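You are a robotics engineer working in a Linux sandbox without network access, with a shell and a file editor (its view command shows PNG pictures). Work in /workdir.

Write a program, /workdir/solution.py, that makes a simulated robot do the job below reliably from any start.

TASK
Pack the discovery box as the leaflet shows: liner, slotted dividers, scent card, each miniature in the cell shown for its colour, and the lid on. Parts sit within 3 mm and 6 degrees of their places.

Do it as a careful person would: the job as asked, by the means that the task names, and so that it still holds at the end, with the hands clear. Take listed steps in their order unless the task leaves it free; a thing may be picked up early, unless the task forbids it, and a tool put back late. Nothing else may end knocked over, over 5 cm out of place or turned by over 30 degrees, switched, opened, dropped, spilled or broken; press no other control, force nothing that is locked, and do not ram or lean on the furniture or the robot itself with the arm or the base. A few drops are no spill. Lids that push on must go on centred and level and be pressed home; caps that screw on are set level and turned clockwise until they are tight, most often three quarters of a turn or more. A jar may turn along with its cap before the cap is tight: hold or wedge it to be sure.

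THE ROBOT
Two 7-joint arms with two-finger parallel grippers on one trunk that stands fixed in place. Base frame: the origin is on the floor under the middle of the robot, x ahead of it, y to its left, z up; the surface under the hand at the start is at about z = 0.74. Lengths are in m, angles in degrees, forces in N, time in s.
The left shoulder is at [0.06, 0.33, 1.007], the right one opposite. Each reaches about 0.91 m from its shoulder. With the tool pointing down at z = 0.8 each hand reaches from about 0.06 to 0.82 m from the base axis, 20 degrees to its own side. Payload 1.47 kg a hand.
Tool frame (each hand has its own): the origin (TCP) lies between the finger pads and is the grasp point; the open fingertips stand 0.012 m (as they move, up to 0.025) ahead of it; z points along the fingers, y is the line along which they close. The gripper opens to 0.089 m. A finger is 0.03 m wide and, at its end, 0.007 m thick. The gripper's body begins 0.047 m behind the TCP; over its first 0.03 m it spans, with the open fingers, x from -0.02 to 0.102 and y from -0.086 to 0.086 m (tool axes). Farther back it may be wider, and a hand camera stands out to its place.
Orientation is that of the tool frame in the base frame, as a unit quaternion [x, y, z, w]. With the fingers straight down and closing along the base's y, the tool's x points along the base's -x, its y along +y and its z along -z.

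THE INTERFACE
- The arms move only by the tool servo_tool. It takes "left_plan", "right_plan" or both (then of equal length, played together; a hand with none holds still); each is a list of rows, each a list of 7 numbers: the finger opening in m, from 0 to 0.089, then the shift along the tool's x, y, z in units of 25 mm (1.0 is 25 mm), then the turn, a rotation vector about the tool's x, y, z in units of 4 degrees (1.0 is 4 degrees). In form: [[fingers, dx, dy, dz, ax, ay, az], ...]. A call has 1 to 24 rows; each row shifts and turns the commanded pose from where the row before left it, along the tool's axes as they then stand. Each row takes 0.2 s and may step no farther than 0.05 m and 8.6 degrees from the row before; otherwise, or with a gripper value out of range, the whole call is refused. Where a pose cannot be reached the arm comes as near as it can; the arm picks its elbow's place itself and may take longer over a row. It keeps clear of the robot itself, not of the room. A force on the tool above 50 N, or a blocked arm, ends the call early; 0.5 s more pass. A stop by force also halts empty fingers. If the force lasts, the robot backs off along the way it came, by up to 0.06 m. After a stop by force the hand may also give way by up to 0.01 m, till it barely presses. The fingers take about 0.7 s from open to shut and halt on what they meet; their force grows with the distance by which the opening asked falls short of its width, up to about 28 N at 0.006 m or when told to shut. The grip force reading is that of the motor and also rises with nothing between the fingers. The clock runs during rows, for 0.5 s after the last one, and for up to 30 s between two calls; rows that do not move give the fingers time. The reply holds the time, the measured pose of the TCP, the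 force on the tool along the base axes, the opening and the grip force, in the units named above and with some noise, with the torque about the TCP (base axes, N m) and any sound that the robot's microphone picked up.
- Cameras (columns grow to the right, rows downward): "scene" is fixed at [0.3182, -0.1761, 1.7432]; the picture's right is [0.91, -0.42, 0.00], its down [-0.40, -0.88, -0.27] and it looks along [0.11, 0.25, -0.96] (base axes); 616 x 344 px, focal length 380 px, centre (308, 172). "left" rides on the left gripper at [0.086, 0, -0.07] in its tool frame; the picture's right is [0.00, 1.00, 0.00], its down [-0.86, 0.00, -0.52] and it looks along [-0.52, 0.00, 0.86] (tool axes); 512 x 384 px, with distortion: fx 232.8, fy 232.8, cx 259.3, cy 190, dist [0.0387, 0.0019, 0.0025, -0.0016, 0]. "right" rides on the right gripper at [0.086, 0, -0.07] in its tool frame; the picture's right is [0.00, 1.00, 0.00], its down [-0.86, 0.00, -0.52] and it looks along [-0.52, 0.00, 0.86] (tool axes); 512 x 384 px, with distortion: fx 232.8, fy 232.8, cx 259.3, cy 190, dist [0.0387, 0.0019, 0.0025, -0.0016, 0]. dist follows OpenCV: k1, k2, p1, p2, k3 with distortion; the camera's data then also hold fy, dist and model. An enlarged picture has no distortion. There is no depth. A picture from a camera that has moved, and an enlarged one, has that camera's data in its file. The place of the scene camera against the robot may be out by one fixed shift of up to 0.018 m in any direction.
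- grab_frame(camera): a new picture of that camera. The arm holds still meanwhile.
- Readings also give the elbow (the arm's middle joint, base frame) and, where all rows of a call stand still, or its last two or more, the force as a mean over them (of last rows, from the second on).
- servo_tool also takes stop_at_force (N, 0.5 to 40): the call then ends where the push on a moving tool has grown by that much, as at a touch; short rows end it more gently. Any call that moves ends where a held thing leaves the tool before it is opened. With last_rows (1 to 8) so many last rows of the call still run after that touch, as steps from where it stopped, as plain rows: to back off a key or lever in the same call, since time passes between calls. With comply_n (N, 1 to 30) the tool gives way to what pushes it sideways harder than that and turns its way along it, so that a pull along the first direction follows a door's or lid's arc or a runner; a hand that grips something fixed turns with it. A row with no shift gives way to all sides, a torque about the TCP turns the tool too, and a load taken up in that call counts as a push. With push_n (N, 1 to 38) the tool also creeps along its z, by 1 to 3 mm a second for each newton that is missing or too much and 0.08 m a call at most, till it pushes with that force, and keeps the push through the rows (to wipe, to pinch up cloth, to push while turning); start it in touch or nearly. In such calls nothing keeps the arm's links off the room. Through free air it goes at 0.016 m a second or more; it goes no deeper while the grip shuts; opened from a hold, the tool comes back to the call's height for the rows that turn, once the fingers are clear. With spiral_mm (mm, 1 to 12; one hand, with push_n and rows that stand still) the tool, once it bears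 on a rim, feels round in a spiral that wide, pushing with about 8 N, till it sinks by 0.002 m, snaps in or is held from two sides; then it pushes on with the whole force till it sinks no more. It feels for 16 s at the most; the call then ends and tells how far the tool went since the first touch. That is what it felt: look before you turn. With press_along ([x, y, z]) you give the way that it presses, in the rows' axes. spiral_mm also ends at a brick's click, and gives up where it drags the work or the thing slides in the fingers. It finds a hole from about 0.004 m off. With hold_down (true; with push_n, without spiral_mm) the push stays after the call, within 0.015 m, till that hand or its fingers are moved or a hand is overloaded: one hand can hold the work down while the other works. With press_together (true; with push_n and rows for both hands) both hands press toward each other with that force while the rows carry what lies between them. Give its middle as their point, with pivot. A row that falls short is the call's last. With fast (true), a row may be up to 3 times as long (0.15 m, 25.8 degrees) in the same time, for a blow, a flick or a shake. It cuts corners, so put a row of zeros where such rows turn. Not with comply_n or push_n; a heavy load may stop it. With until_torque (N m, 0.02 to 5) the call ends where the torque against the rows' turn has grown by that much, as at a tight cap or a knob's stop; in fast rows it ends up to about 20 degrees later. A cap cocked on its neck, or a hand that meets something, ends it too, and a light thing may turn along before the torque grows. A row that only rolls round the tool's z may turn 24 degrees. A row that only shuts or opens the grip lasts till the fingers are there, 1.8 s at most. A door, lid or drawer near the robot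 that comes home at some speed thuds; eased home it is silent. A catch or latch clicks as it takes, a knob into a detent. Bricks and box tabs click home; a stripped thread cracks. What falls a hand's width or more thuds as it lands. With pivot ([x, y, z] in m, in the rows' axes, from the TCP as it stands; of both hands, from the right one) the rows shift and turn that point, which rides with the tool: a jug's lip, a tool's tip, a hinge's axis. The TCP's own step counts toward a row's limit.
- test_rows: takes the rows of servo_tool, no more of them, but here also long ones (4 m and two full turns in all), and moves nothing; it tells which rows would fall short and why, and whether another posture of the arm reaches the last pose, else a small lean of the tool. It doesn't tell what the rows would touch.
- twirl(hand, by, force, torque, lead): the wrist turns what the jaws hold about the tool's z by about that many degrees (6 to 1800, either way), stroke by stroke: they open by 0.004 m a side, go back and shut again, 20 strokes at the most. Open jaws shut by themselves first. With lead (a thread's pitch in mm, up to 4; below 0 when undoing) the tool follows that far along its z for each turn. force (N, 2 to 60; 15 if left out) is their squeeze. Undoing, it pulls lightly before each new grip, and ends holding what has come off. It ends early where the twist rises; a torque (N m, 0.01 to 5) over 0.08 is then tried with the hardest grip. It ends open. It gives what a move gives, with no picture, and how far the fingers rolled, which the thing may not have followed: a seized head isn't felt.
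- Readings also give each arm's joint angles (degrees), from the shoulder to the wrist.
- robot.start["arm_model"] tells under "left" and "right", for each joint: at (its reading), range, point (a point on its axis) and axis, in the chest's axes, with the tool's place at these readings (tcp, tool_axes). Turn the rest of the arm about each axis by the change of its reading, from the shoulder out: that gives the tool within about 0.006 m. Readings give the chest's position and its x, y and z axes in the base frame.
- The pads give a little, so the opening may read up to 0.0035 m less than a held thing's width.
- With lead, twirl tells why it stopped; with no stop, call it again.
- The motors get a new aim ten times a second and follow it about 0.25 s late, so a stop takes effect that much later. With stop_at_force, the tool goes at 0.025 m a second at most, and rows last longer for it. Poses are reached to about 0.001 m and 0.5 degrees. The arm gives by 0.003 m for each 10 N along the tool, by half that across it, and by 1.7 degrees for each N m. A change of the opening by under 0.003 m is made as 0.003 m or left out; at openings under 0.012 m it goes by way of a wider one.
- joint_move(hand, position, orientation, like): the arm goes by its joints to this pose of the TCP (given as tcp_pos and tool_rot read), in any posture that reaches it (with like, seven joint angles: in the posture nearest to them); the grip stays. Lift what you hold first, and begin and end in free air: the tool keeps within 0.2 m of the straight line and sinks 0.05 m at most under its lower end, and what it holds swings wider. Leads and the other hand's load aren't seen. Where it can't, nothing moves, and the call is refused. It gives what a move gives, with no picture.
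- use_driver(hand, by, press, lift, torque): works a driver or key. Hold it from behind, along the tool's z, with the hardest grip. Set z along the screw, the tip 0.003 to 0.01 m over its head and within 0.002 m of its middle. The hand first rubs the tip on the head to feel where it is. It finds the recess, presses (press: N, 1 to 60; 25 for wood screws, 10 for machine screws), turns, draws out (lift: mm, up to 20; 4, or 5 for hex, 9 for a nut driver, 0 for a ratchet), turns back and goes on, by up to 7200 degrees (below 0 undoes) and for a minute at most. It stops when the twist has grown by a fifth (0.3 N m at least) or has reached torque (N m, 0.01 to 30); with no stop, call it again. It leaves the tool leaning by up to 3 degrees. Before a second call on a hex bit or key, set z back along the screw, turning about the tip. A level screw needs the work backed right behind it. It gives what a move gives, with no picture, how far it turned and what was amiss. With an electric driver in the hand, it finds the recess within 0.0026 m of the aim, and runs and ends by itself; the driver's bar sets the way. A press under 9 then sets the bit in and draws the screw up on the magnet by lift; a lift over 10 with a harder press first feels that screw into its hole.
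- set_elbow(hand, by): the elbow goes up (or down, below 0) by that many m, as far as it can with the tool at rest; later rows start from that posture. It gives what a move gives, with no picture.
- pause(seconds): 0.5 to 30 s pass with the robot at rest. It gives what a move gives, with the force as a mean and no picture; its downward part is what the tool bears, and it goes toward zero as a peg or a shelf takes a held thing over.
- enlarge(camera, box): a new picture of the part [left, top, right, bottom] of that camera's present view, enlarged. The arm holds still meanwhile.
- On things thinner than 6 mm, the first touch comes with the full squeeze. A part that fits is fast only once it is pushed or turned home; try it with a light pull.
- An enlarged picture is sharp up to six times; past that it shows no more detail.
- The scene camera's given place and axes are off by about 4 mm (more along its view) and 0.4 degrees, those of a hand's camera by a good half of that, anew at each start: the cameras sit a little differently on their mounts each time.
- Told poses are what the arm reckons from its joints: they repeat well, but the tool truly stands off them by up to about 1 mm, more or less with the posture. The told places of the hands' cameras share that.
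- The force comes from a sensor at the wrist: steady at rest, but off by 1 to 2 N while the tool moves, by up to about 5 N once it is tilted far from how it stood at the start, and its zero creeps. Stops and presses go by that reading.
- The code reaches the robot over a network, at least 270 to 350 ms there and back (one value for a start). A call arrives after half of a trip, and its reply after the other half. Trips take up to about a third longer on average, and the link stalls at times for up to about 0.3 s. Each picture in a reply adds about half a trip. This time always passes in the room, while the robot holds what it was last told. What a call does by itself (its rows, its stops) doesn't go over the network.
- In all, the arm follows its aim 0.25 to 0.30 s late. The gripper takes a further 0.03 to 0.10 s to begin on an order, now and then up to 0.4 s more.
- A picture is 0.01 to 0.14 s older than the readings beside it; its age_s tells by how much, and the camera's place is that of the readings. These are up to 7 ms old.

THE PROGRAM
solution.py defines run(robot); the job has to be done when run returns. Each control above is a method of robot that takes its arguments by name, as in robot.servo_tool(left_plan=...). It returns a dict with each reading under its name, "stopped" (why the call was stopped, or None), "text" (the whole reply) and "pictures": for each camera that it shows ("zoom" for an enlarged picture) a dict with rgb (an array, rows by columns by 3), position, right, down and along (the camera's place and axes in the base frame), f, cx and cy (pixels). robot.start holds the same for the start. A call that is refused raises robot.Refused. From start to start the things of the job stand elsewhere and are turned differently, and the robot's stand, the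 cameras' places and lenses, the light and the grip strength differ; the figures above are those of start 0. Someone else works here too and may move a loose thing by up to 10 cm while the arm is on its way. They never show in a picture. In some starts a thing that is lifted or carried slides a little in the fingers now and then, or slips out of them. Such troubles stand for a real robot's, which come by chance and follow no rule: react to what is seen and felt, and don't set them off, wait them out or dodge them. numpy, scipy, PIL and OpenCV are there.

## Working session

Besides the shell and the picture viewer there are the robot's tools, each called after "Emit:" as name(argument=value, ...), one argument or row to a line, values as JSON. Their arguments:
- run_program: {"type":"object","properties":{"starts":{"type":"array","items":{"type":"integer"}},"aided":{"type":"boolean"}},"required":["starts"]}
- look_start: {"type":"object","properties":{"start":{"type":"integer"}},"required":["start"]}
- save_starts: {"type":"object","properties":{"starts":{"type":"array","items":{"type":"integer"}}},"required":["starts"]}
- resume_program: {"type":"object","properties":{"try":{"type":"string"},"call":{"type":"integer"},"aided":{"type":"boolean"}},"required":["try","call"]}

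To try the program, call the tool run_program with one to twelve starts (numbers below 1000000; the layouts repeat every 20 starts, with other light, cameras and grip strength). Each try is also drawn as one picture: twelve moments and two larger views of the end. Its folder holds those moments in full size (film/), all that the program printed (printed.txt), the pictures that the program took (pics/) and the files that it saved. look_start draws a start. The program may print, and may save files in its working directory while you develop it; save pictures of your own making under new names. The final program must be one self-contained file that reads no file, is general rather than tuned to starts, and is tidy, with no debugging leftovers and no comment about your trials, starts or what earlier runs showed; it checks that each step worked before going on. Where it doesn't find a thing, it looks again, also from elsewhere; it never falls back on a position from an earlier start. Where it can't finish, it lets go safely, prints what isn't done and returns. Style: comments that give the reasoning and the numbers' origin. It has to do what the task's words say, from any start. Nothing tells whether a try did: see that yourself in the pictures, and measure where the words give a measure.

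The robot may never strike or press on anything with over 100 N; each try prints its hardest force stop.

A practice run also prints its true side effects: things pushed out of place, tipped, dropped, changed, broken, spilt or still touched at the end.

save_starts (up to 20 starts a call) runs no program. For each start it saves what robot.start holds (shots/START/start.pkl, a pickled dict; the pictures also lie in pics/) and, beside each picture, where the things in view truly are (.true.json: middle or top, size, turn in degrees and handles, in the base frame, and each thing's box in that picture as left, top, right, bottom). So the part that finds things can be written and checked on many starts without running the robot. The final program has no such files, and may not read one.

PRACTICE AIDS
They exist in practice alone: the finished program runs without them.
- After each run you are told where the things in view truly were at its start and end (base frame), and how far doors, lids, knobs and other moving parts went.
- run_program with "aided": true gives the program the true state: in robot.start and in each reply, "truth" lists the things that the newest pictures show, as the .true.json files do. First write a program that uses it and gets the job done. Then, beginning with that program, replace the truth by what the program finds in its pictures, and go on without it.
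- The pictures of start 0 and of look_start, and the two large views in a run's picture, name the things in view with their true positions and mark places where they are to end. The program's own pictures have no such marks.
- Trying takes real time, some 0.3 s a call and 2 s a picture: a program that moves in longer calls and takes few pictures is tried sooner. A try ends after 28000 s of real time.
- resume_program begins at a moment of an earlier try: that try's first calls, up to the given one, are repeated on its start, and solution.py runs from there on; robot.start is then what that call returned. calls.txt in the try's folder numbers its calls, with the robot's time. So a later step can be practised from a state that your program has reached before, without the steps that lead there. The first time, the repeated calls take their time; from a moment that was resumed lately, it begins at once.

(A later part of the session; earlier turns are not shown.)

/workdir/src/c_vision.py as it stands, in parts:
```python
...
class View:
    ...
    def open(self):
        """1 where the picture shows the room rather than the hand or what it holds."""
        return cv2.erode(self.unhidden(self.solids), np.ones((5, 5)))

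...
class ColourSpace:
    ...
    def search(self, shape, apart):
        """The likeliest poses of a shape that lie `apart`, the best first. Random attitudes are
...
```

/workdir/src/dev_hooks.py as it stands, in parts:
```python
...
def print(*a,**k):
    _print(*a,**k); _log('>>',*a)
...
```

Emit:
run_program(
  starts=[1000,1002,1010,1016,1018,1019],
  aided=true,
)

```text
start 1000: the program ran to its end; ended at 579 s after 220 calls; force stops 0; side effects: none; picture: runs/070_start1000/film.png
truly, at the start (base frame, m): discovery box middle [0.648, 0.092, 0.757], turned -172.0 degrees; grooved liner middle [0.612, 0.28, 0.76], turned -10.0 degrees; black divider middle [0.363, 0.309, 0.77], turned -104.0 degrees; yellow divider middle [0.421, 0.294, 0.77], turned -104.0 degrees; black divider middle [0.392, 0.302, 0.77], turned -104.0 degrees; yellow divider middle [0.45, 0.287, 0.77], turned -104.0 degrees; scent card middle [0.479, 0.28, 0.773], turned -104.0 degrees; red miniature middle [0.516, 0.017, 0.77], turned 99.0 degrees; orange miniature middle [0.541, -0.157, 0.768], turned -18.0 degrees; yellow miniature middle [0.485, -0.199, 0.768], turned -111.0 degrees; green miniature middle [0.592, -0.338, 0.768], turned 66.0 degrees; teal miniature middle [0.721, -0.145, 0.768], turned 131.0 degrees; blue miniature middle [0.534, -0.074, 0.768], turned -143.0 degrees; purple miniature middle [0.48, -0.317, 0.768], turned -172.0 degrees; pink miniature middle [0.531, 0.112, 0.77], turned 87.0 degrees; white miniature middle [0.431, -0.247, 0.768], turned 133.0 degrees
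truly, at the end (base frame, m): discovery box middle [0.649, 0.091, 0.757], turned -171.0 degrees; scent card middle [0.642, 0.143, 0.775], turned -170.0 degrees; red miniature middle [0.516, 0.017, 0.77], turned 99.0 degrees; orange miniature middle [0.541, -0.157, 0.768], turned -18.0 degrees; yellow miniature middle [0.485, -0.199, 0.768], turned -111.0 degrees; green miniature middle [0.592, -0.338, 0.768], turned 66.0 degrees; teal miniature middle [0.721, -0.145, 0.768], turned 131.0 degrees; blue miniature middle [0.534, -0.074, 0.768], turned -143.0 degrees; purple miniature middle [0.48, -0.317, 0.768], turned -172.0 degrees; pink miniature middle [0.531, 0.112, 0.77], turned 87.0 degrees; white miniature middle [0.431, -0.247, 0.768], turned 133.0 degrees; ribboned lid middle [0.651, 0.091, 0.801], turned -171.0 degrees; tube connector middle [0.37, 0.493, 0.746], turned 0.0 degrees; divider rack middle [0.423, 0.294, 0.751], turned -104.0 degrees; tube connector middle [0.407, 0.515, 0.746], turned 0.0 degrees; tube connector middle [0.444, 0.497, 0.746], turned 0.0 degrees
Trouble: the scent card slipped out of the fingers.
The box is packed and closed.

start 1002: the program ran to its end; ended at 927 s after 311 calls; force stops 0; side effects: none; picture: runs/070_start1002/film.png
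truly, at the start (base frame, m): discovery box middle [0.672, 0.069, 0.757], turned -47.0 degrees; grooved liner middle [0.681, 0.295, 0.76], turned 178.0 degrees; black divider middle [0.387, 0.3, 0.77], turned -94.0 degrees; yellow divider middle [0.447, 0.297, 0.77], turned -94.0 degrees; black divider middle [0.417, 0.299, 0.77], turned -94.0 degrees; yellow divider middle [0.477, 0.295, 0.77], turned -94.0 degrees; scent card middle [0.507, 0.293, 0.773], turned -94.0 degrees; red miniature middle [0.881, -0.165, 0.768], turned -71.0 degrees; orange miniature middle [0.403, -0.234, 0.768], turned -30.0 degrees; yellow miniature middle [0.462, -0.003, 0.768], turned -49.0 degrees; green miniature middle [0.678, -0.338, 0.768], turned 115.0 degrees; teal miniature middle [0.456, -0.142, 0.768], turned -1.0 degrees; blue miniature middle [0.576, -0.358, 0.768], turned 50.0 degrees; purple miniature middle [0.648, -0.136, 0.768], turned -104.0 degrees; pink miniature middle [0.403, -0.122, 0.768], turned -165.0 degrees; white miniature middle [0.563, -0.265, 0.768], turned -18.0 degrees
truly, at the end (base frame, m): discovery box middle [0.672, 0.069, 0.757], turned -47.0 degrees; grooved liner middle [0.672, 0.068, 0.766], turned 134.0 degrees; black divider middle [0.663, 0.059, 0.764], turned -46.0 degrees; yellow divider middle [0.663, 0.083, 0.764], turned 44.0 degrees; black divider middle [0.687, 0.082, 0.764], turned -46.0 degrees; yellow divider middle [0.686, 0.059, 0.764], turned 44.0 degrees; scent card middle [0.608, 0.015, 0.758], turned -47.0 degrees; red miniature middle [0.881, -0.165, 0.768], turned -71.0 degrees; orange miniature middle [0.403, -0.234, 0.768], turned -30.0 degrees; yellow miniature middle [0.462, -0.003, 0.768], turned -49.0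 degrees; green miniature middle [0.678, -0.338, 0.768], turned 115.0 degrees; teal miniature middle [0.456, -0.142, 0.768], turned -1.0 degrees; blue miniature middle [0.576, -0.358, 0.768], turned 50.0 degrees; purple miniature middle [0.648, -0.136, 0.768], turned -104.0 degrees; pink miniature middle [0.403, -0.122, 0.768], turned -165.0 degrees; white miniature middle [0.563, -0.265, 0.768], turned -18.0 degrees
Trouble: the scent card slipped out of the fingers.
Trouble: the scent card slipped out of the fingers.
Trouble: the fingers met something above the scent card.
Trouble: the fingers met something above the scent card.
Trouble: the fingers met something above the scent card.
Trouble: the fingers met something above the scent card.
Trouble: the fingers met something above the scent card.
Trouble: the fingers met something above the scent card.
card given up the scent card could not be packed
The box is packed and closed.

start 1010: the program ran to its end; ended at 1466 s after 482 calls; force stops 0; side effects: none; picture: runs/070_start1010/film.png
truly, at the start (base frame, m): discovery box middle [0.512, -0.085, 0.757], turned 175.0 degrees; grooved liner middle [0.647, 0.151, 0.76], turned -83.0 degrees; black divider middle [0.408, 0.115, 0.77], turned -76.0 degrees; yellow divider middle [0.467, 0.129, 0.77], turned -76.0 degrees; black divider middle [0.437, 0.122, 0.77], turned -76.0 degrees; yellow divider middle [0.496, 0.136, 0.77], turned -76.0 degrees; scent card middle [0.525, 0.143, 0.773], turned -76.0 degrees; red miniature middle [0.671, -0.259, 0.768], turned -121.0 degrees; orange miniature middle [0.826, -0.417, 0.768], turned -124.0 degrees; yellow miniature middle [0.659, -0.035, 0.77], turned -72.0 degrees; green miniature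 middle [0.417, -0.219, 0.768], turned 129.0 degrees; teal miniature middle [0.495, -0.219, 0.768], turned 113.0 degrees; blue miniature middle [0.77, -0.14, 0.768], turned -170.0 degrees; purple miniature middle [0.643, -0.489, 0.768], turned 138.0 degrees; pink miniature middle [0.709, -0.151, 0.769], turned -108.0 degrees; white miniature middle [0.774, -0.333, 0.768], turned 170.0 degrees
truly, at the end (base frame, m): discovery box middle [0.513, -0.086, 0.757], turned 175.0 degrees; grooved liner middle [0.513, -0.086, 0.766], turned -5.0 degrees; black divider middle [0.515, -0.073, 0.764], turned -5.0 degrees; yellow divider middle [0.529, -0.091, 0.764], turned -95.0 degrees; black divider middle [0.512, -0.106, 0.764], turned -5.0 degrees; yellow divider middle [0.496, -0.088, 0.764], turned -95.0 degrees; scent card middle [0.37, -0.01, 0.741], turned -68.0 degrees; red miniature middle [0.671, -0.259, 0.768], turned -121.0 degrees; orange miniature middle [0.826, -0.417, 0.768], turned -124.0 degrees; yellow miniature middle [0.659, -0.035, 0.77], turned -72.0 degrees; green miniature middle [0.417, -0.219, 0.768], turned 129.0 degrees; teal miniature middle [0.495, -0.219, 0.768], turned 113.0 degrees; blue miniature middle [0.77, -0.14, 0.768], turned -170.0 degrees; purple miniature middle [0.643, -0.489, 0.768], turned 138.0 degrees; pink miniature middle [0.709, -0.151, 0.769], turned -108.0 degrees; white miniature middle [0.774, -0.333, 0.768], turned 170.0 degrees
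Trouble: the scent card slipped out of the fingers.
Trouble: the scent card has not gone where it was pushed.
Trouble: the fingers missed the scent card.
Trouble: the fingers missed the scent card.
Trouble: the fingers missed the scent card.
Trouble: the fingers missed the scent card.
Trouble: the fingers missed the scent card.
Trouble: the fingers missed the scent card.
card given up the scent card could not be packed
The box is packed and closed.

start 1016: the program ran to its end; ended at 1321 s after 443 calls; force stops 0; side effects: none; picture: runs/070_start1016/film.png
truly, at the start (base frame, m): discovery box middle [0.494, -0.008, 0.757], turned 112.0 degrees; grooved liner middle [0.653, 0.211, 0.76], turned -174.0 degrees; black divider middle [0.44, 0.189, 0.77], turned -85.0 degrees; yellow divider middle [0.5, 0.194, 0.77], turned -85.0 degrees; black divider middle [0.47, 0.192, 0.77], turned -85.0 degrees; yellow divider middle [0.53, 0.197, 0.77], turned -85.0 degrees; scent card middle [0.56, 0.2, 0.773], turned -85.0 degrees; red miniature middle [0.606, -0.293, 0.768], turned 67.0 degrees; orange miniature middle [0.701, -0.356, 0.768], turned 1.0 degrees; yellow miniature middle [0.646, 0.085, 0.768], turned 54.0 degrees; green miniature middle [0.568, -0.131, 0.77], turned -8.0 degrees; teal miniature middle [0.581, -0.455, 0.768], turned 137.0 degrees; blue miniature middle [0.607, -0.038, 0.77], turned -170.0 degrees; purple miniature middle [0.404, -0.381, 0.768], turned 106.0 degrees; pink miniature middle [0.761, -0.371, 0.768], turned 123.0 degrees; white miniature middle [0.545, -0.317, 0.768], turned 97.0 degrees
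truly, at the end (base frame, m): discovery box middle [0.513, 0.0, 0.757], turned 113.0 degrees; red miniature middle [0.606, -0.293, 0.768], turned 67.0 degrees; orange miniature middle [0.701, -0.356, 0.768], turned 1.0 degrees; yellow miniature middle [0.646, 0.085, 0.768], turned 54.0 degrees; green miniature middle [0.568, -0.131, 0.77], turned -8.0 degrees; teal miniature middle [0.581, -0.455, 0.768], turned 137.0 degrees; blue miniature middle [0.609, -0.037, 0.77], turned -174.0 degrees; purple miniature middle [0.404, -0.381, 0.768], turned 106.0 degrees; pink miniature middle [0.761, -0.371, 0.768], turned 123.0 degrees; white miniature middle [0.545, -0.317, 0.768], turned 97.0 degrees; ribboned lid middle [0.513, -0.001, 0.803], turned -67.0 degrees; tube connector middle [0.42, 0.393, 0.746], turned 0.0 degrees; tube connector middle [0.457, 0.415, 0.746], turned 0.0 degrees; tube connector middle [0.494, 0.397, 0.746], turned 0.0 degrees; tube connector middle [0.531, 0.409, 0.746], turned 0.0 degrees; marine feed bottle middle [0.625, 0.405, 0.795], turned -90.0 degrees
Trouble: the scent card slipped out of the fingers.
The fingers did not get under the scent card.
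The fingers did not get under the scent card.
The fingers did not get under the scent card.
The fingers did not get under the scent card.
The fingers did not get under the scent card.
The fingers did not get under the scent card.
The fingers did not get under the scent card.
The fingers did not get under the scent card.
The fingers did not get under the scent card.
The fingers did not get under the scent card.
The fingers did not get under the scent card.
The fingers did not get under the scent card.
The fingers did not get under the scent card.
The fingers did not get under the scent card.
The fingers did not get under the scent card.
card given up the scent card lies flat and cannot be pushed to an edge
Trouble: the lid does not show in its place.
Trouble: the lid does not show in its place.
Not done: the lid does not show in its place. Not packed: scent card, red miniature, orange miniature, yellow miniature, green miniature, teal miniature, blue miniature, purple miniature, pink miniature, white miniature, lid.

start 1018: the program ran to its end; ended at 1200 s after 422 calls; force stops 0; side effects: none; picture: runs/070_start1018/film.png
truly, at the start (base frame, m): discovery box middle [0.368, 0.015, 0.756], turned -54.0 degrees; grooved liner middle [0.596, 0.173, 0.76], turned -178.0 degrees; black divider middle [0.347, 0.182, 0.77], turned -79.0 degrees; yellow divider middle [0.406, 0.194, 0.77], turned -79.0 degrees; black divider middle [0.377, 0.188, 0.77], turned -79.0 degrees; yellow divider middle [0.436, 0.199, 0.77], turned -79.0 degrees; scent card middle [0.465, 0.205, 0.773], turned -79.0 degrees; red miniature middle [0.606, -0.25, 0.768], turned 94.0 degrees; orange miniature middle [0.636, 0.001, 0.768], turned -22.0 degrees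; yellow miniature middle [0.419, -0.425, 0.768], turned -20.0 degrees; green miniature middle [0.495, -0.212, 0.768], turned 93.0 degrees; teal miniature middle [0.483, -0.051, 0.77], turned -178.0 degrees; blue miniature middle [0.608, -0.198, 0.768], turned -123.0 degrees; purple miniature middle [0.535, -0.302, 0.768], turned 57.0 degrees; pink miniature middle [0.546, -0.19, 0.768], turned 45.0 degrees; white miniature middle [0.666, -0.332, 0.768], turned 6.0 degrees
truly, at the end (base frame, m): discovery box middle [0.368, 0.015, 0.756], turned -54.0 degrees; grooved liner middle [0.367, 0.014, 0.765], turned -54.0 degrees; black divider middle [0.379, 0.022, 0.764], turned -54.0 degrees; yellow divider middle [0.375, 0.0, 0.763], turned 36.0 degrees; black divider middle [0.352, 0.003, 0.763], turned -54.0 degrees; yellow divider middle [0.355, 0.026, 0.763], turned 36.0 degrees; scent card middle [0.375, 0.017, 0.782], turned -54.0 degrees; red miniature middle [0.606, -0.25, 0.768], turned 94.0 degrees; orange miniature middle [0.636, 0.001, 0.768], turned -22.0 degrees; yellow miniature middle [0.419, -0.425, 0.768], turned -20.0 degrees; green miniature middle [0.495, -0.212, 0.768], turned 93.0 degrees; teal miniature middle [0.483, -0.051, 0.77], turned -178.0 degrees; blue miniature middle [0.608, -0.198, 0.768], turned -123.0 degrees; purple miniature middle [0.535, -0.302, 0.768], turned 57.0 degrees; pink miniature middle [0.546, -0.19, 0.768], turned 45.0 degrees; white miniature middle [0.666, -0.332, 0.768], turned 6.0 degrees
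Trouble: the scent card slipped out of the fingers.
The fingers did not get under the scent card.
The fingers did not get under the scent card.
The fingers did not get under the scent card.
The fingers did not get under the scent card.
The fingers did not get under the scent card.
The fingers did not get under the scent card.
The fingers did not get under the scent card.
The fingers did not get under the scent card.
The fingers did not get under the scent card.
The fingers did not get under the scent card.
The fingers did not get under the scent card.
The fingers did not get under the scent card.
The fingers did not get under the scent card.
The fingers did not get under the scent card.
The fingers did not get under the scent card.
card given up the scent card lies flat and cannot be pushed to an edge
The box is packed and closed.

start 1019: the program ran to its end; ended at 780 s after 279 calls; force stops 0; side effects: none; picture: runs/070_start1019/film.png
truly, at the start (base frame, m): discovery box middle [0.377, 0.122, 0.757], turned 130.0 degrees; grooved liner middle [0.605, 0.323, 0.76], turned 132.0 degrees; black divider middle [0.338, 0.302, 0.77], turned -78.0 degrees; yellow divider middle [0.397, 0.315, 0.77], turned -78.0 degrees; black divider middle [0.368, 0.309, 0.77], turned -78.0 degrees; yellow divider middle [0.426, 0.321, 0.77], turned -78.0 degrees; scent card middle [0.456, 0.328, 0.773], turned -78.0 degrees; red miniature middle [0.346, -0.099, 0.768], turned 48.0 degrees; orange miniature middle [0.569, -0.107, 0.768], turned 34.0 degrees; yellow miniature middle [0.45, -0.136, 0.768], turned -24.0 degrees; green miniature middle [0.648, -0.053, 0.768], turned 41.0 degrees; teal miniature middle [0.509, -0.131, 0.768], turned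 -66.0 degrees; blue miniature middle [0.717, -0.275, 0.768], turned 139.0 degrees; purple miniature middle [0.581, 0.13, 0.77], turned 13.0 degrees; pink miniature middle [0.557, -0.208, 0.768], turned -106.0 degrees; white miniature middle [0.539, 0.068, 0.77], turned 173.0 degrees
truly, at the end (base frame, m): discovery box middle [0.379, 0.121, 0.757], turned 130.0 degrees; grooved liner middle [0.378, 0.12, 0.766], turned -50.0 degrees; black divider middle [0.389, 0.129, 0.764], turned -50.0 degrees; yellow divider middle [0.387, 0.106, 0.764], turned 39.0 degrees; black divider middle [0.364, 0.108, 0.763], turned -50.0 degrees; yellow divider middle [0.366, 0.131, 0.763], turned 40.0 degrees; scent card middle [0.418, 0.154, 0.775], turned 129.0 degrees; red miniature middle [0.346, -0.099, 0.768], turned 48.0 degrees; orange miniature middle [0.569, -0.107, 0.768], turned 34.0 degrees; yellow miniature middle [0.45, -0.136, 0.768], turned -24.0 degrees; green miniature middle [0.648, -0.053, 0.768], turned 41.0 degrees; teal miniature middle [0.509, -0.131, 0.768], turned -66.0 degrees; blue miniature middle [0.717, -0.275, 0.768], turned 139.0 degrees; purple miniature middle [0.581, 0.13, 0.77], turned 13.0 degrees; pink miniature middle [0.557, -0.208, 0.768], turned -106.0 degrees; white miniature middle [0.539, 0.068, 0.77], turned 173.0 degrees
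Trouble: the scent card slipped out of the fingers.
The fingers did not get under the scent card.
The box is packed and closed.
```

```bash
cd /workdir && for s in 1002 1010 1016 1018; do echo "=== $s"; sed -n '/^DROP/,/card given up/p' runs/070_start$s/log.txt | grep -v "^   spot\|^overview\|^locate_fallen\|^examine_fallen\|joint_move" | cut -c1-190 | sed 's/ j=.*//; s/dQ=[^]]*]//; s/d=\[0.0, 0.0, -\?0.0[^]]*]//' | head -42; done
```

```text
=== 1002
DROP scent card at [611.5 37.7 907.6 yaw 133.3 tilt 0.3] k=14/18
>> Trouble: the scent card slipped out of the fingers.
   loose037 Plate m=1.00 n=148 [593.1 1.3 742.7 yaw 133.1 tilt 54.2]  merit 1.08 mid [610.  17. 760.] slots 0.00
   heading -0.26
   TRUE [([0.61, 0.018, 0.759], -47.0, 125)]
   plan left span 1 tool [607.4 71.2 784.7 yaw 133.1 tilt 56.8] effort 25.1 place None 0s
pick left scent card  c207
   feel l 820>785 short=44.1 err=[26.0, 24.3, 26.0] dF=[-0.8, -0.6, 1.2]  gap=10.1 c211
>> Trouble: the fingers met something above the scent card.
   loose038 Plate m=1.00 n=164 [592.3 0.3 742.8 yaw 133.2 tilt 55.1]  merit 1.08 mid [609.  17. 759.] slots 0.00
   heading -0.38
   TRUE [([0.609, 0.017, 0.759], -47.0, 124)]
   plan left span 1 tool [606.9 70.7 783.8 yaw 133.2 tilt 57.5] effort 31.1 place None 0s
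pick left scent card  c221
   feel l 820>784 short=42.2 err=[24.9, 22.9, 25.3] dF=[-1.2, -0.6, 1.6]  gap=8.7 c226
>> Trouble: the fingers met something above the scent card.
   loose039 Plate m=1.00 n=164 [592.0 -0.1 742.6 yaw -46.9 tilt 55.4]  merit 1.08 mid [609.  16. 759.] slots 0.00
   heading -0.38
   TRUE [([0.609, 0.016, 0.759], -47.0, 124)]
   plan left span 1 tool [606.8 70.4 783.3 yaw 133.1 tilt 57.8] effort 37.0 place None 0s
pick left scent card  c236
   feel l 819>783 short=47.5 err=[28.8, 26.6, 26.8] dF=[-0.6, -0.1, 1.1]  gap=9.1 c241
>> Trouble: the fingers met something above the scent card.
   loose040 Plate m=1.00 n=163 [591.6 -0.5 742.7 yaw 133.2 tilt 55.9]  merit 1.07 mid [609.  16. 759.] slots 0.00
   heading -0.38
   TRUE [([0.608, 0.016, 0.759], -47.0, 124)]
   plan left span 1 tool [606.6 70.2 782.9 yaw 133.2 tilt 58.3] effort 42.6 place None 0s
pick left scent card  c251
   feel l 819>783 short=46.4 err=[27.1, 26.6, 26.8] dF=[-0.8, 0.1, 1.1]  gap=10.4 c256
>> Trouble: the fingers met something above the scent card.
   loose041 Plate m=1.00 n=163 [591.4 -0.8 743.1 yaw -46.8 tilt 56.0] d=[-0.0, 0.0, -0.0, 0.0, 0.0, 0.0] merit 1.08 mid [609.  16. 759.] slots 0.00
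   heading -0.43
   TRUE [([0.608, 0.016, 0.758], -47.0, 123)]
   plan left span 1 tool [606.5 70.0 783.3 yaw 133.2 tilt 58.4] effort 48.8 place None 0s
pick left scent card  c266
   feel l 818>783 short=48.5 err=[29.1, 27.6, 27.2] dF=[-0.6, -0.7, 1.2]  gap=10.1 c271
>> Trouble: the fingers met something above the scent card.
   loose042 Plate m=1.00 n=163 [591.4 -0.8 742.9 yaw 133.1 tilt 56.0] d=[-0.0, -0.0, 0.0, -0.0, 0.0, 0.0] merit 1.08 mid [609.  16. 759.] slots 0.00
   heading -0.39
   TRUE [([0.608, 0.016, 0.758], -47.0, 123)]
   plan left span 1 tool [606.5 70.0 783.0 yaw 133.1 tilt 58.4] effort 54.8 place None 0s
pick left scent card  c281
=== 1010
DROP scent card at [521.5 45.5 925.3 yaw 142.7 tilt 0.4] k=9/22
>> Trouble: the scent card slipped out of the fingers.
   fit035 Rack m=0.00 n=0 [469.1 130.4 740.0 yaw -76.3 tilt 0.0] d=[-0.0, 0.0, 0.0, 0.0, 0.0, 0.0] 
   loose036 Plate m=1.00 n=164 [475.7 46.4 755.7 yaw -165.2 tilt 83.3]  merit 1.12 mid [500.  62. 759.] slots 0.00
   heading -0.42
   TRUE [([0.5, 0.061, 0.758], -54.0, 97)]
rescue_card c196
   route 5 edge 352.0 card [499.7  62.3 759.1] [(2, 10, [506.0, 54.0], 126), (9, 35, [474.0, 40.0], 101), (1, 115, [361.0, 19.0], 101)] 1s
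shove scent card left  c209
   feel l 851>796 short=0.0 err=[-0.2, 1.2, -0.5] dF=[0.0, 0.3, -0.3]  gap=0.0 c212
   feel l 796>781 short=4.8 err=[0.2, 0.7, 4.8] dF=[0.2, 0.1, 0.4]  gap=0.0 c214
   fit037 Plate m=1.00 n=164 [529.2 68.4 760.0 yaw 13.9 tilt 84.1] d=[-0.97, 1.54, 1.62, 0.49, 1.64, 2.03] 
   route 5 edge 352.0 card [504.8  53.  757.1] [(9, 30, [477.0, 41.0], 102), (1, 120, [360.0, 15.0], 102)] 1s
shove scent card left  c221
   feel l 829>774 short=0.0 err=[-0.1, -0.0, 0.3] dF=[0.1, 0.4, -0.1]  gap=0.0 c223
   feel l 774>759 short=7.8 err=[0.0, -0.0, 7.8] dF=[-0.2, -0.1, 0.3]  gap=0.0 c225
   fit038 Plate m=1.00 n=164 [529.3 68.1 759.6 yaw 16.4 tilt 85.0] d=[-0.21, -0.12, 0.14, 0.76, 0.32, -0.12] 
   route 5 edge 352.0 card [504.8  52.8 757.1] [(9, 30, [477.0, 41.0], 102), (1, 120, [360.0, 16.0], 102)] 1s
shove scent card right  c230
   feel r 829>774 short=0.0 err=[-1.1, 0.2, 0.5] dF=[0.0, -0.2, 0.3]  gap=0.0 c234
   feel r 775>759 short=8.2 err=[-0.6, 0.1, 8.2] dF=[-0.1, 0.0, 0.5]  gap=0.0 c236
   fit039 Plate m=0.86 n=164 [528.9 66.5 760.6 yaw 9.5 tilt 83.0] d=[-0.66, -0.29, 1.06, -2.14, 0.25, 0.38] 
   route 5 edge 352.0 card [504.3  51.6 757.1] [(9, 25, [482.0, 41.0], 105), (1, 125, [361.0, 8.0], 105)] 1s
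shove scent card right  c244
   feel r 830>774 short=0.0 err=[0.6, -0.3, -0.7] dF=[-0.1, -0.1, 0.2]  gap=0.0 c250
   feel r 774>759 short=7.4 err=[0.6, 0.4, 7.4] dF=[0.2, -0.4, 0.7]  gap=0.0 c252
   fit040 Plate m=0.91 n=164 [510.1 51.4 756.3 yaw 11.2 tilt 89.5] d=[3.14, 1.04, -1.42, 5.96, 2.32, -2.26] 
   route 5 edge 352.0 card [481.8  45.  756. ] [(6, 10, [485.0, 35.0], 110), (1, 130, [363.0, -9.0], 110)] 1s
shove scent card left  c260
   feel l 851>796 short=0.0 err=[-0.2, 1.0, 0.7] dF=[0.0, 0.2, -0.1]  gap=0.0 c263
   feel l 797>781 short=4.8 err=[-0.2, 0.3, 4.8] dF=[-0.3, -0.3, 0.3]  gap=0.0 c265
   fit041 Plate m=1.00 n=164 [512.2 46.6 755.8 yaw 14.2 tilt 89.2] d=[1.82, 1.3, -0.31, -1.06, 2.92, 1.1] 
   route 5 edge 352.0 card [484.5  38.3 755.4] [(1, 130, [360.0, 0.0], 107)] 1s
shove scent card left  c272
   feel l 829>774 short=0.0 err=[0.6, 0.4, 0.1] dF=[-0.1, 0.2, 0.0]  gap=0.0 c274
   feel l 775>759 short=13.4 err=[0.8, 0.1, 13.4] dF=[0.0, -0.2, 0.7]  gap=0.0 c276
   fit042 Plate m=1.00 n=164 [512.5 47.3 755.3 yaw 15.3 tilt 89.4] d=[0.27, 0.56, -0.38, 0.33, -0.19, -0.32] 
   route 5 edge 352.0 card [484.7  38.8 755. ] [(1, 130, [361.0, 0.0], 107)] 1s
shove scent card right  c281
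   feel r 829>774 short=0.0 err=[1.1, 0.1, 0.0] dF=[0.1, 0.3, 0.1]  gap=0.0 c285
   feel r 774>759 short=5.0 err=[0.8, 0.3, 5.0] dF=[0.2, 0.0, 0.5]  gap=0.0 c287
   fit043 Plate m=0.35 n=164 [404.4 -2.5 752.0 yaw 14.7 tilt 89.3] d=[-13.65, -0.99, -11.88, 0.08, 4.55, 1.25] 
=== 1016
DROP scent card at [521.8 2.7 897.7 yaw 113.1 tilt 1.3] k=13/15
>> Trouble: the scent card slipped out of the fingers.
   loose033 Plate m=1.00 n=164 [479.2 -15.6 783.3 yaw -85.6 tilt 88.4] d=[-0.0, 0.0, 0.0, 0.0, -0.0, 0.0] merit 1.08 mid [506.  -4. 784.] slots 0.00
   heading -0.40
   TRUE [([0.506, -0.004, 0.783], -67.0, 91)]
rescue_card c187
scoop left   c200
   feel l 879>819 short=0.0 err=[-0.8, -0.2, -1.2] dF=[-0.1, 0.1, -0.1]  gap=27.6 c204
   feel l 819>798 short=25.6 err=[15.4, 6.5, 19.4] dF=[0.2, 0.2, 0.6]  gap=27.6 c205
>> The fingers did not get under the scent card.
   fit034 Plate m=1.00 n=164 [531.8 6.6 784.4 yaw 90.3 tilt 88.8] d=[0.15, -0.31, 0.92, -0.44, -0.14, -0.05] 
scoop left   c211
   feel l 879>819 short=0.0 err=[0.4, -0.5, -0.1] dF=[0.0, 0.1, -0.3]  gap=28.1 c215
   feel l 819>798 short=26.1 err=[16.4, 6.3, 19.3] dF=[0.4, 0.3, 0.7]  gap=28.1 c216
>> The fingers did not get under the scent card.
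   fit035 Plate m=1.00 n=164 [531.7 6.4 784.2 yaw 85.2 tilt 88.9] d=[0.06, -0.13, 0.21, -0.15, -0.15, 0.05] 
scoop right   c222
   feel r 878>818 short=0.0 err=[0.1, 0.2, 0.2] dF=[0.0, 0.5, 0.1]  gap=27.6 c226
   feel r 818>797 short=21.5 err=[-13.4, -5.0, 16.1] dF=[0.4, 0.0, 0.4]  gap=27.6 c227
>> The fingers did not get under the scent card.
   fit036 Plate m=1.00 n=164 [531.6 6.6 784.7 yaw 93.0 tilt 88.5] d=[-0.18, 0.33, -0.02, 0.42, 0.09, -0.02] 
scoop left   c235
   feel l 878>818 short=0.0 err=[0.7, 0.2, 0.2] dF=[-0.4, 0.0, 0.1]  gap=27.6 c238
   feel l 818>797 short=20.0 err=[-11.0, -5.7, 15.8] dF=[0.6, -0.1, 0.8]  gap=27.6 c239
>> The fingers did not get under the scent card.
   fit037 Plate m=1.00 n=164 [531.6 6.3 784.4 yaw 91.1 tilt 88.8] d=[0.27, -0.17, 0.13, -0.33, -0.02, -0.08] 
scoop right   c245
   feel r 878>818 short=0.0 err=[-0.8, 0.0, -0.4] dF=[0.6, 0.7, -0.4]  gap=27.6 c250
   feel r 818>797 short=21.7 err=[-13.8, -4.8, 16.0] dF=[-0.5, -0.1, 0.3]  gap=27.6 c251
>> The fingers did not get under the scent card.
   fit038 Plate m=1.00 n=164 [531.7 6.6 784.5 yaw 91.6 tilt 88.6] d=[-0.23, -0.05, -0.23, 0.25, 0.05, 0.08] 
scoop left   c258
   feel l 878>818 short=0.0 err=[0.9, -0.3, 0.3] dF=[0.2, 0.0, 0.1]  gap=27.6 c261
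   feel l 818>797 short=10.6 err=[-6.1, -2.7, 8.4] dF=[0.0, 0.2, -0.1]  gap=27.6 c262
>> The fingers did not get under the scent card.
   fit039 Plate m=1.00 n=164 [535.0 7.9 784.6 yaw 89.6 tilt 88.7] d=[0.22, 0.12, -3.57, -0.12, 0.23, 0.01] 
scoop right   c268
   feel r 878>818 short=0.0 err=[0.6, 0.1, -1.0] dF=[-0.2, 0.0, -0.3]  gap=27.6 c272
   feel r 818>797 short=21.3 err=[-12.8, -6.3, 15.9] dF=[-0.1, -0.2, -0.2]  gap=27.6 c273
>> The fingers did not get under the scent card.
   fit040 Plate m=1.00 n=164 [535.0 7.8 784.3 yaw 94.5 tilt 88.7] d=[0.13, -0.3, 0.09, 0.02, 0.08, -0.12] 
scoop left   c281
=== 1018
DROP scent card at [391.7 35.3 897.4 yaw 125.7 tilt 1.0] k=13/14
>> Trouble: the scent card slipped out of the fingers.
   loose030 Plate m=1.00 n=164 [397.4 34.5 783.1 yaw -131.5 tilt 89.9]  merit 1.07 mid [374.  18. 783.] slots 0.00
   heading 0.44
   TRUE [([0.374, 0.018, 0.782], -54.0, 91)]
rescue_card c185
scoop left   c199
   feel l 877>818 short=0.0 err=[0.1, 1.0, -0.9] dF=[-0.4, 1.3, 2.7]  gap=27.5 c202
   feel l 818>797 short=26.9 err=[14.4, 11.5, 19.6] dF=[0.0, -2.0, -1.5]  gap=27.5 c203
>> The fingers did not get under the scent card.
   fit031 Plate m=1.00 n=164 [397.4 34.1 783.9 yaw -128.3 tilt 89.8] d=[-0.33, -0.81, 0.33, -0.08, 0.05, 0.17] 
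scoop left   c209
   feel l 878>818 short=0.0 err=[-0.3, -0.7, -0.4] dF=[0.1, -0.3, 0.0]  gap=28.6 c211
   feel l 818>797 short=26.8 err=[14.7, 9.1, 20.5] dF=[0.1, -0.1, 1.0]  gap=27.9 c212
>> The fingers did not get under the scent card.
   fit032 Plate m=1.00 n=164 [397.3 34.2 784.0 yaw -107.6 tilt 89.6] d=[0.19, -0.02, -0.03, -0.16, 0.07, -0.25] 
scoop left   c218
   feel l 879>819 short=0.0 err=[0.3, -0.7, 0.1] dF=[-0.1, 0.2, 0.1]  gap=27.9 c220
   feel l 819>798 short=26.8 err=[15.1, 9.1, 20.2] dF=[-0.4, -0.8, 1.2]  gap=27.5 c221
>> The fingers did not get under the scent card.
   fit033 Plate m=1.00 n=164 [397.0 33.9 783.5 yaw -125.4 tilt 89.8] d=[-0.11, 0.37, 0.47, 0.2, -0.02, 0.0] 
scoop right   c227
   feel r 879>818 short=0.0 err=[0.5, 0.4, -0.2] dF=[0.2, 0.0, 0.0]  gap=27.5 c232
   feel r 818>798 short=27.0 err=[15.0, 9.8, 20.3] dF=[-0.5, -0.5, 1.2]  gap=27.5 c233
>> The fingers did not get under the scent card.
   fit034 Plate m=0.87 n=164 [396.7 34.0 783.8 yaw -65.3 tilt 88.5] d=[0.25, 0.41, 0.09, -1.3, -0.06, -0.23] 
scoop left   c242
   feel l 878>818 short=0.0 err=[-0.2, -0.7, 0.8] dF=[0.3, 0.5, 0.0]  gap=27.5 c245
   feel l 818>797 short=25.6 err=[-10.2, 13.2, 19.3] dF=[-0.3, -0.3, -0.2]  gap=27.5 c246
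>> The fingers did not get under the scent card.
   fit035 Plate m=0.79 n=164 [397.2 33.2 783.8 yaw -81.2 tilt 88.4] d=[-0.87, -0.01, 0.09, -0.08, 0.2, 0.5] 
scoop right   c254
   feel r 877>817 short=0.0 err=[-1.2, 0.5, -0.1] dF=[0.0, 0.1, 0.1]  gap=27.5 c258
   feel r 817>797 short=25.8 err=[-10.9, 14.5, 18.4] dF=[-0.3, 0.0, 0.6]  gap=27.5 c259
>> The fingers did not get under the scent card.
   fit036 Plate m=0.86 n=164 [397.2 33.5 783.3 yaw -55.8 tilt 87.9] d=[0.22, 0.83, -0.12, -0.56, -0.1, -0.73] 
scoop right   c267
   feel r 878>818 short=0.0 err=[-0.9, 0.3, -0.1] dF=[-0.3, -0.2, 1.1]  gap=27.5 c273
   feel r 818>797 short=27.1 err=[14.0, 10.8, 20.5] dF=[-0.4, 0.0, 0.2]  gap=27.5 c274
>> The fingers did not get under the scent card.
   fit037 Plate m=0.86 n=164 [397.4 33.0 783.6 yaw -72.2 tilt 88.6] d=[-0.5, -0.63, 0.02, 0.68, 0.01, 0.41] 
scoop right   c283
```

```bash
cd /workdir && python3 - <<'E'
import glob,re
n=0;tot=0
for f in sorted(glob.glob('runs/*/log.txt')):
    T=open(f).read()
    if 'DROP' in T or 'pack lid' not in T and 'slipped' not in T: continue
    tot+=1
    L=T.split('\n')
    for i,l in enumerate(L):
        if l.startswith('>>') and 'slipped' in l:
            prev=[m for m in L[:i] if not m.startswith(' ') and not m.startswith('>>')][-1]
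            stop=[m for m in L[max(i-3,0):i] if 'STOP' in m]
            nxt=[m for m in L[i:i+14] if re.search(r'loose\d|fallen\d',m)]
            pos=re.findall(r'\[0\.\d+, -?0\.\d+, [01]\.\d+\]',stop[-1]) if stop else ''
            print(f.split('/')[1],l[16:-28],'|',prev[:14],'|',(re.search(r'tilt [\d.]+',nxt[0])[0]+' '+(re.search(r'mid \[[^]]*]',nxt[0]) or [''])[0]) if nxt else '')
print(tot)
E
```

```text
013_start120 orange miniature | line_up left   | 
016_start204 first yellow divider | line_up left   | 
025_start418 scent card | line_up left   | tilt 89.9 mid [429. 185. 764.]
025_start419 first black divider | pick left firs | tilt 0.3 mid [339. 303. 770.]
025_start419 second yellow divider | line_up left   | tilt 88.6 mid [362. 165. 787.]
026_start501 teal miniature | line_up left   | tilt 87.2 mid [427. 152. 757.]
026_start501 teal miniature | pick left teal | tilt 0.0 mid [304.  70. 768.]
026_start517 purple miniature | line_up right  | tilt 89.2 mid [ 419. -363.  756.]
026_start519 second yellow divider | line_up left   | tilt 89.9 mid [409. 320. 763.]
026_start519 red miniature | line_up left   | tilt 89.9 mid [264. -59. 756.]
026_start519 purple miniature | line_up left   | tilt 89.3 mid [567. 182. 757.]
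027_start602 red miniature | set_down right | tilt 89.0 mid [ 849. -126.  757.]
027_start603 first black divider | line_up left   | tilt 89.9 mid [460. 133. 791.]
027_start611 yellow miniature | line_up right  | tilt 89.2 mid [ 447. -461.  755.]
027_start612 red miniature | pick left red  | tilt 4.3 mid [445.   3. 769.]
027_start616 blue miniature | line_up right  | tilt 89.7 mid [654. -39. 758.]
030_start615 liner | line_up left   | tilt 0.1 mid [693. 238. 760.]
031_start701 green miniature | line_up right  | tilt 89.9 mid [ 607. -300.  755.]
031_start704 liner | line_up left   | tilt 0.3 mid [654. 253. 760.]
031_start708 pink miniature | line_up right  | tilt 88.2 mid [ 431. -109.  756.]
031_start708 lid | pick right lid | tilt 0.2 mid [ 426. -313.  770.]
031_start715 scent card | line_up left   | tilt 88.1 mid [606.  20. 743.]
045_start910 teal miniature | line_up right  | tilt 89.1 mid [ 524. -268.  755.]
045_start917 teal miniature | line_up right  | tilt 87.8 mid [ 586. -378.  755.]
046_start910 second yellow divider | locate liner   | tilt 52.1 mid [481. 135. 770.]
046_start910 second yellow divider | hand_over left | tilt 85.9 mid [441.  84. 764.]
046_start910 orange miniature | locate liner   | tilt 3.4 mid [ 523. -233.  768.]
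048_start1002 red miniature | line_up left   | tilt 89.4 mid [551. 190. 755.]
048_start1002 purple miniature | line_up left   | tilt 0.5 mid [450.  -3. 768.]
048_start1003 green miniature | pick right gre | tilt 0.4 mid [ 722. -141.  769.]
048_start1005 first black divider | line_up left   | tilt 62.1 mid [379. 311. 770.]
048_start1010 scent card | pick left scen | tilt 0.4 mid [528. 145. 776.]
048_start1010 green miniature | pick right gre | tilt 0.7 mid [ 416. -219.  769.]
048_start1014 pink miniature | pick right pin | tilt 0.2 mid [ 615. -196.  768.]
048_start1018 lid | pick right lid | tilt 0.2 mid [ 349. -273.  770.]
063_start1115 first yellow divider | line_up left   | tilt 1.3 mid [427. 224. 771.]
063_start1119 green miniature | pick right gre | tilt 0.5 mid [648. -54. 768.]
85
```

```bash
cd /workdir && ls runs/070_start1010/fits | sed -n '70,130p' | grep jpg | tr '\n' ' '; sed -n '/^DROP/,/card given up/p' runs/070_start1010/log.txt | grep -v "^   spot\|^overview\|^locate_fallen\|^examine_fallen\|joint_move" | cut -c1-170 | sed 's/ j=.*//; s/dQ=[^]]*]//; s/d=\[0.0, 0.0, -\?0.0[^]]*]//' | sed -n 42,64p; python3 - <<'E'
import cv2,numpy as np,glob
ims=[cv2.imread(glob.glob(p)[0]) for p in ('runs/070_start1010/fits/036*.jpg','runs/070_start1002/fits/037*.jpg','runs/070_start1016/fits/033*.jpg','runs/070_start1018/fits/030*.jpg')]
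w=1300
cv2.imwrite('v/a.png',np.vstack([cv2.resize(i,(w,int(i.shape[0]*w/i.shape[1]))) for i in ims]))
E
```

```text
036_Plate.jpg 037_Plate.jpg 038_Plate.jpg 039_Plate.jpg 040_Plate.jpg 041_Plate.jpg 042_Plate.jpg 043_Plate.jpg 044_Plate.jpg 045_Plate.jpg 046_Plate.jpg 047_Plate.jpg 048_Plate.jpg 049_Plate.jpg 050_Plate.jpg 051_Plate.jpg 052_Plate.jpg 053_Plate.jpg 054_Plate.jpg 055_Plate.jpg 056_Plate.jpg 057_Lid.jpg 058_Liner.jpg 059_Lid.jpg 060_Lid.jpg    fit043 Plate m=0.35 n=164 [404.4 -2.5 752.0 yaw 14.7 tilt 89.3] d=[-13.65, -0.99, -11.88, 0.08, 4.55, 1.25] 
>> Trouble: the scent card has not gone where it was pushed.
   loose044 Plate m=0.61 n=164 [397.4 1.8 739.7 yaw -67.9 tilt 35.1] d=[-0.0, 0.0, 0.0, 0.0, -0.0, 0.0] merit 0.68 mid [382.  -3. 763.] slots 0.00
   heading 0.09
   TRUE [([0.37, -0.01, 0.741], -68.0, 90)]
   loose045 Plate m=0.84 n=45 [513.4 -29.7 743.7 yaw -4.7 tilt 1.4] d=[-0.0, 0.0, 0.0, 0.0, -0.0, -0.0] merit 0.70 mid [513. -30. 773.] slots 0.00
   loose046 Plate m=0.68 n=94 [519.8 -30.1 747.2 yaw -6.7 tilt 2.7]  merit 0.68 mid [521. -31. 776.] slots 0.00
   heading 0.03
   TRUE [([0.37, -0.01, 0.741], -68.0, 90)]
   loose047 Plate m=0.89 n=56 [511.9 -29.6 745.3 yaw -5.6 tilt 0.2]  merit 0.78 mid [512. -30. 774.] slots 0.00
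   loose048 Plate m=0.58 n=78 [520.5 -34.1 747.9 yaw -5.4 tilt 4.0] d=[-0.0, 0.0, 0.0, -0.0, -0.0, 0.0] merit 0.58 mid [521. -32. 777.] slots 0.00
   heading -0.22
   TRUE [([0.37, -0.01, 0.741], -68.0, 90)]
   plan right span 1 tool [366.1 -29.6 797.9 yaw -67.9 tilt 35.1] effort 4.4 place None 0s
pick right scent card  c355
   feel r 828>798 short=0.0 err=[1.1, 0.1, -0.5] dF=[0.1, -0.1, 0.0]  gap=10.5 c358
>> Trouble: the fingers missed the scent card.
   loose049 Plate m=0.76 n=49 [510.7 -33.1 751.9 yaw -5.2 tilt 3.0]  merit 0.66 mid [510. -32. 781.] slots 0.00
   loose050 Plate m=0.65 n=104 [519.9 -29.8 747.3 yaw -5.8 tilt 1.4] d=[-0.0, -0.0, 0.0, 0.0, -0.0, 0.0] merit 0.67 mid [520. -30. 776.] slots 0.00
   heading -0.02
   TRUE [([0.37, -0.01, 0.741], -68.0, 90)]
   loose051 Plate m=0.82 n=51 [510.4 -29.2 743.2 yaw -5.1 tilt 2.0] d=[-0.0, 0.0, 0.0, 0.0, -0.0, -0.0] merit 0.71 mid [510. -30. 772.] slots 0.00
   loose052 Plate m=0.71 n=100 [519.9 -29.9 747.0 yaw -6.2 tilt 1.7]  merit 0.71 mid [521. -30. 776.] slots 0.00
```

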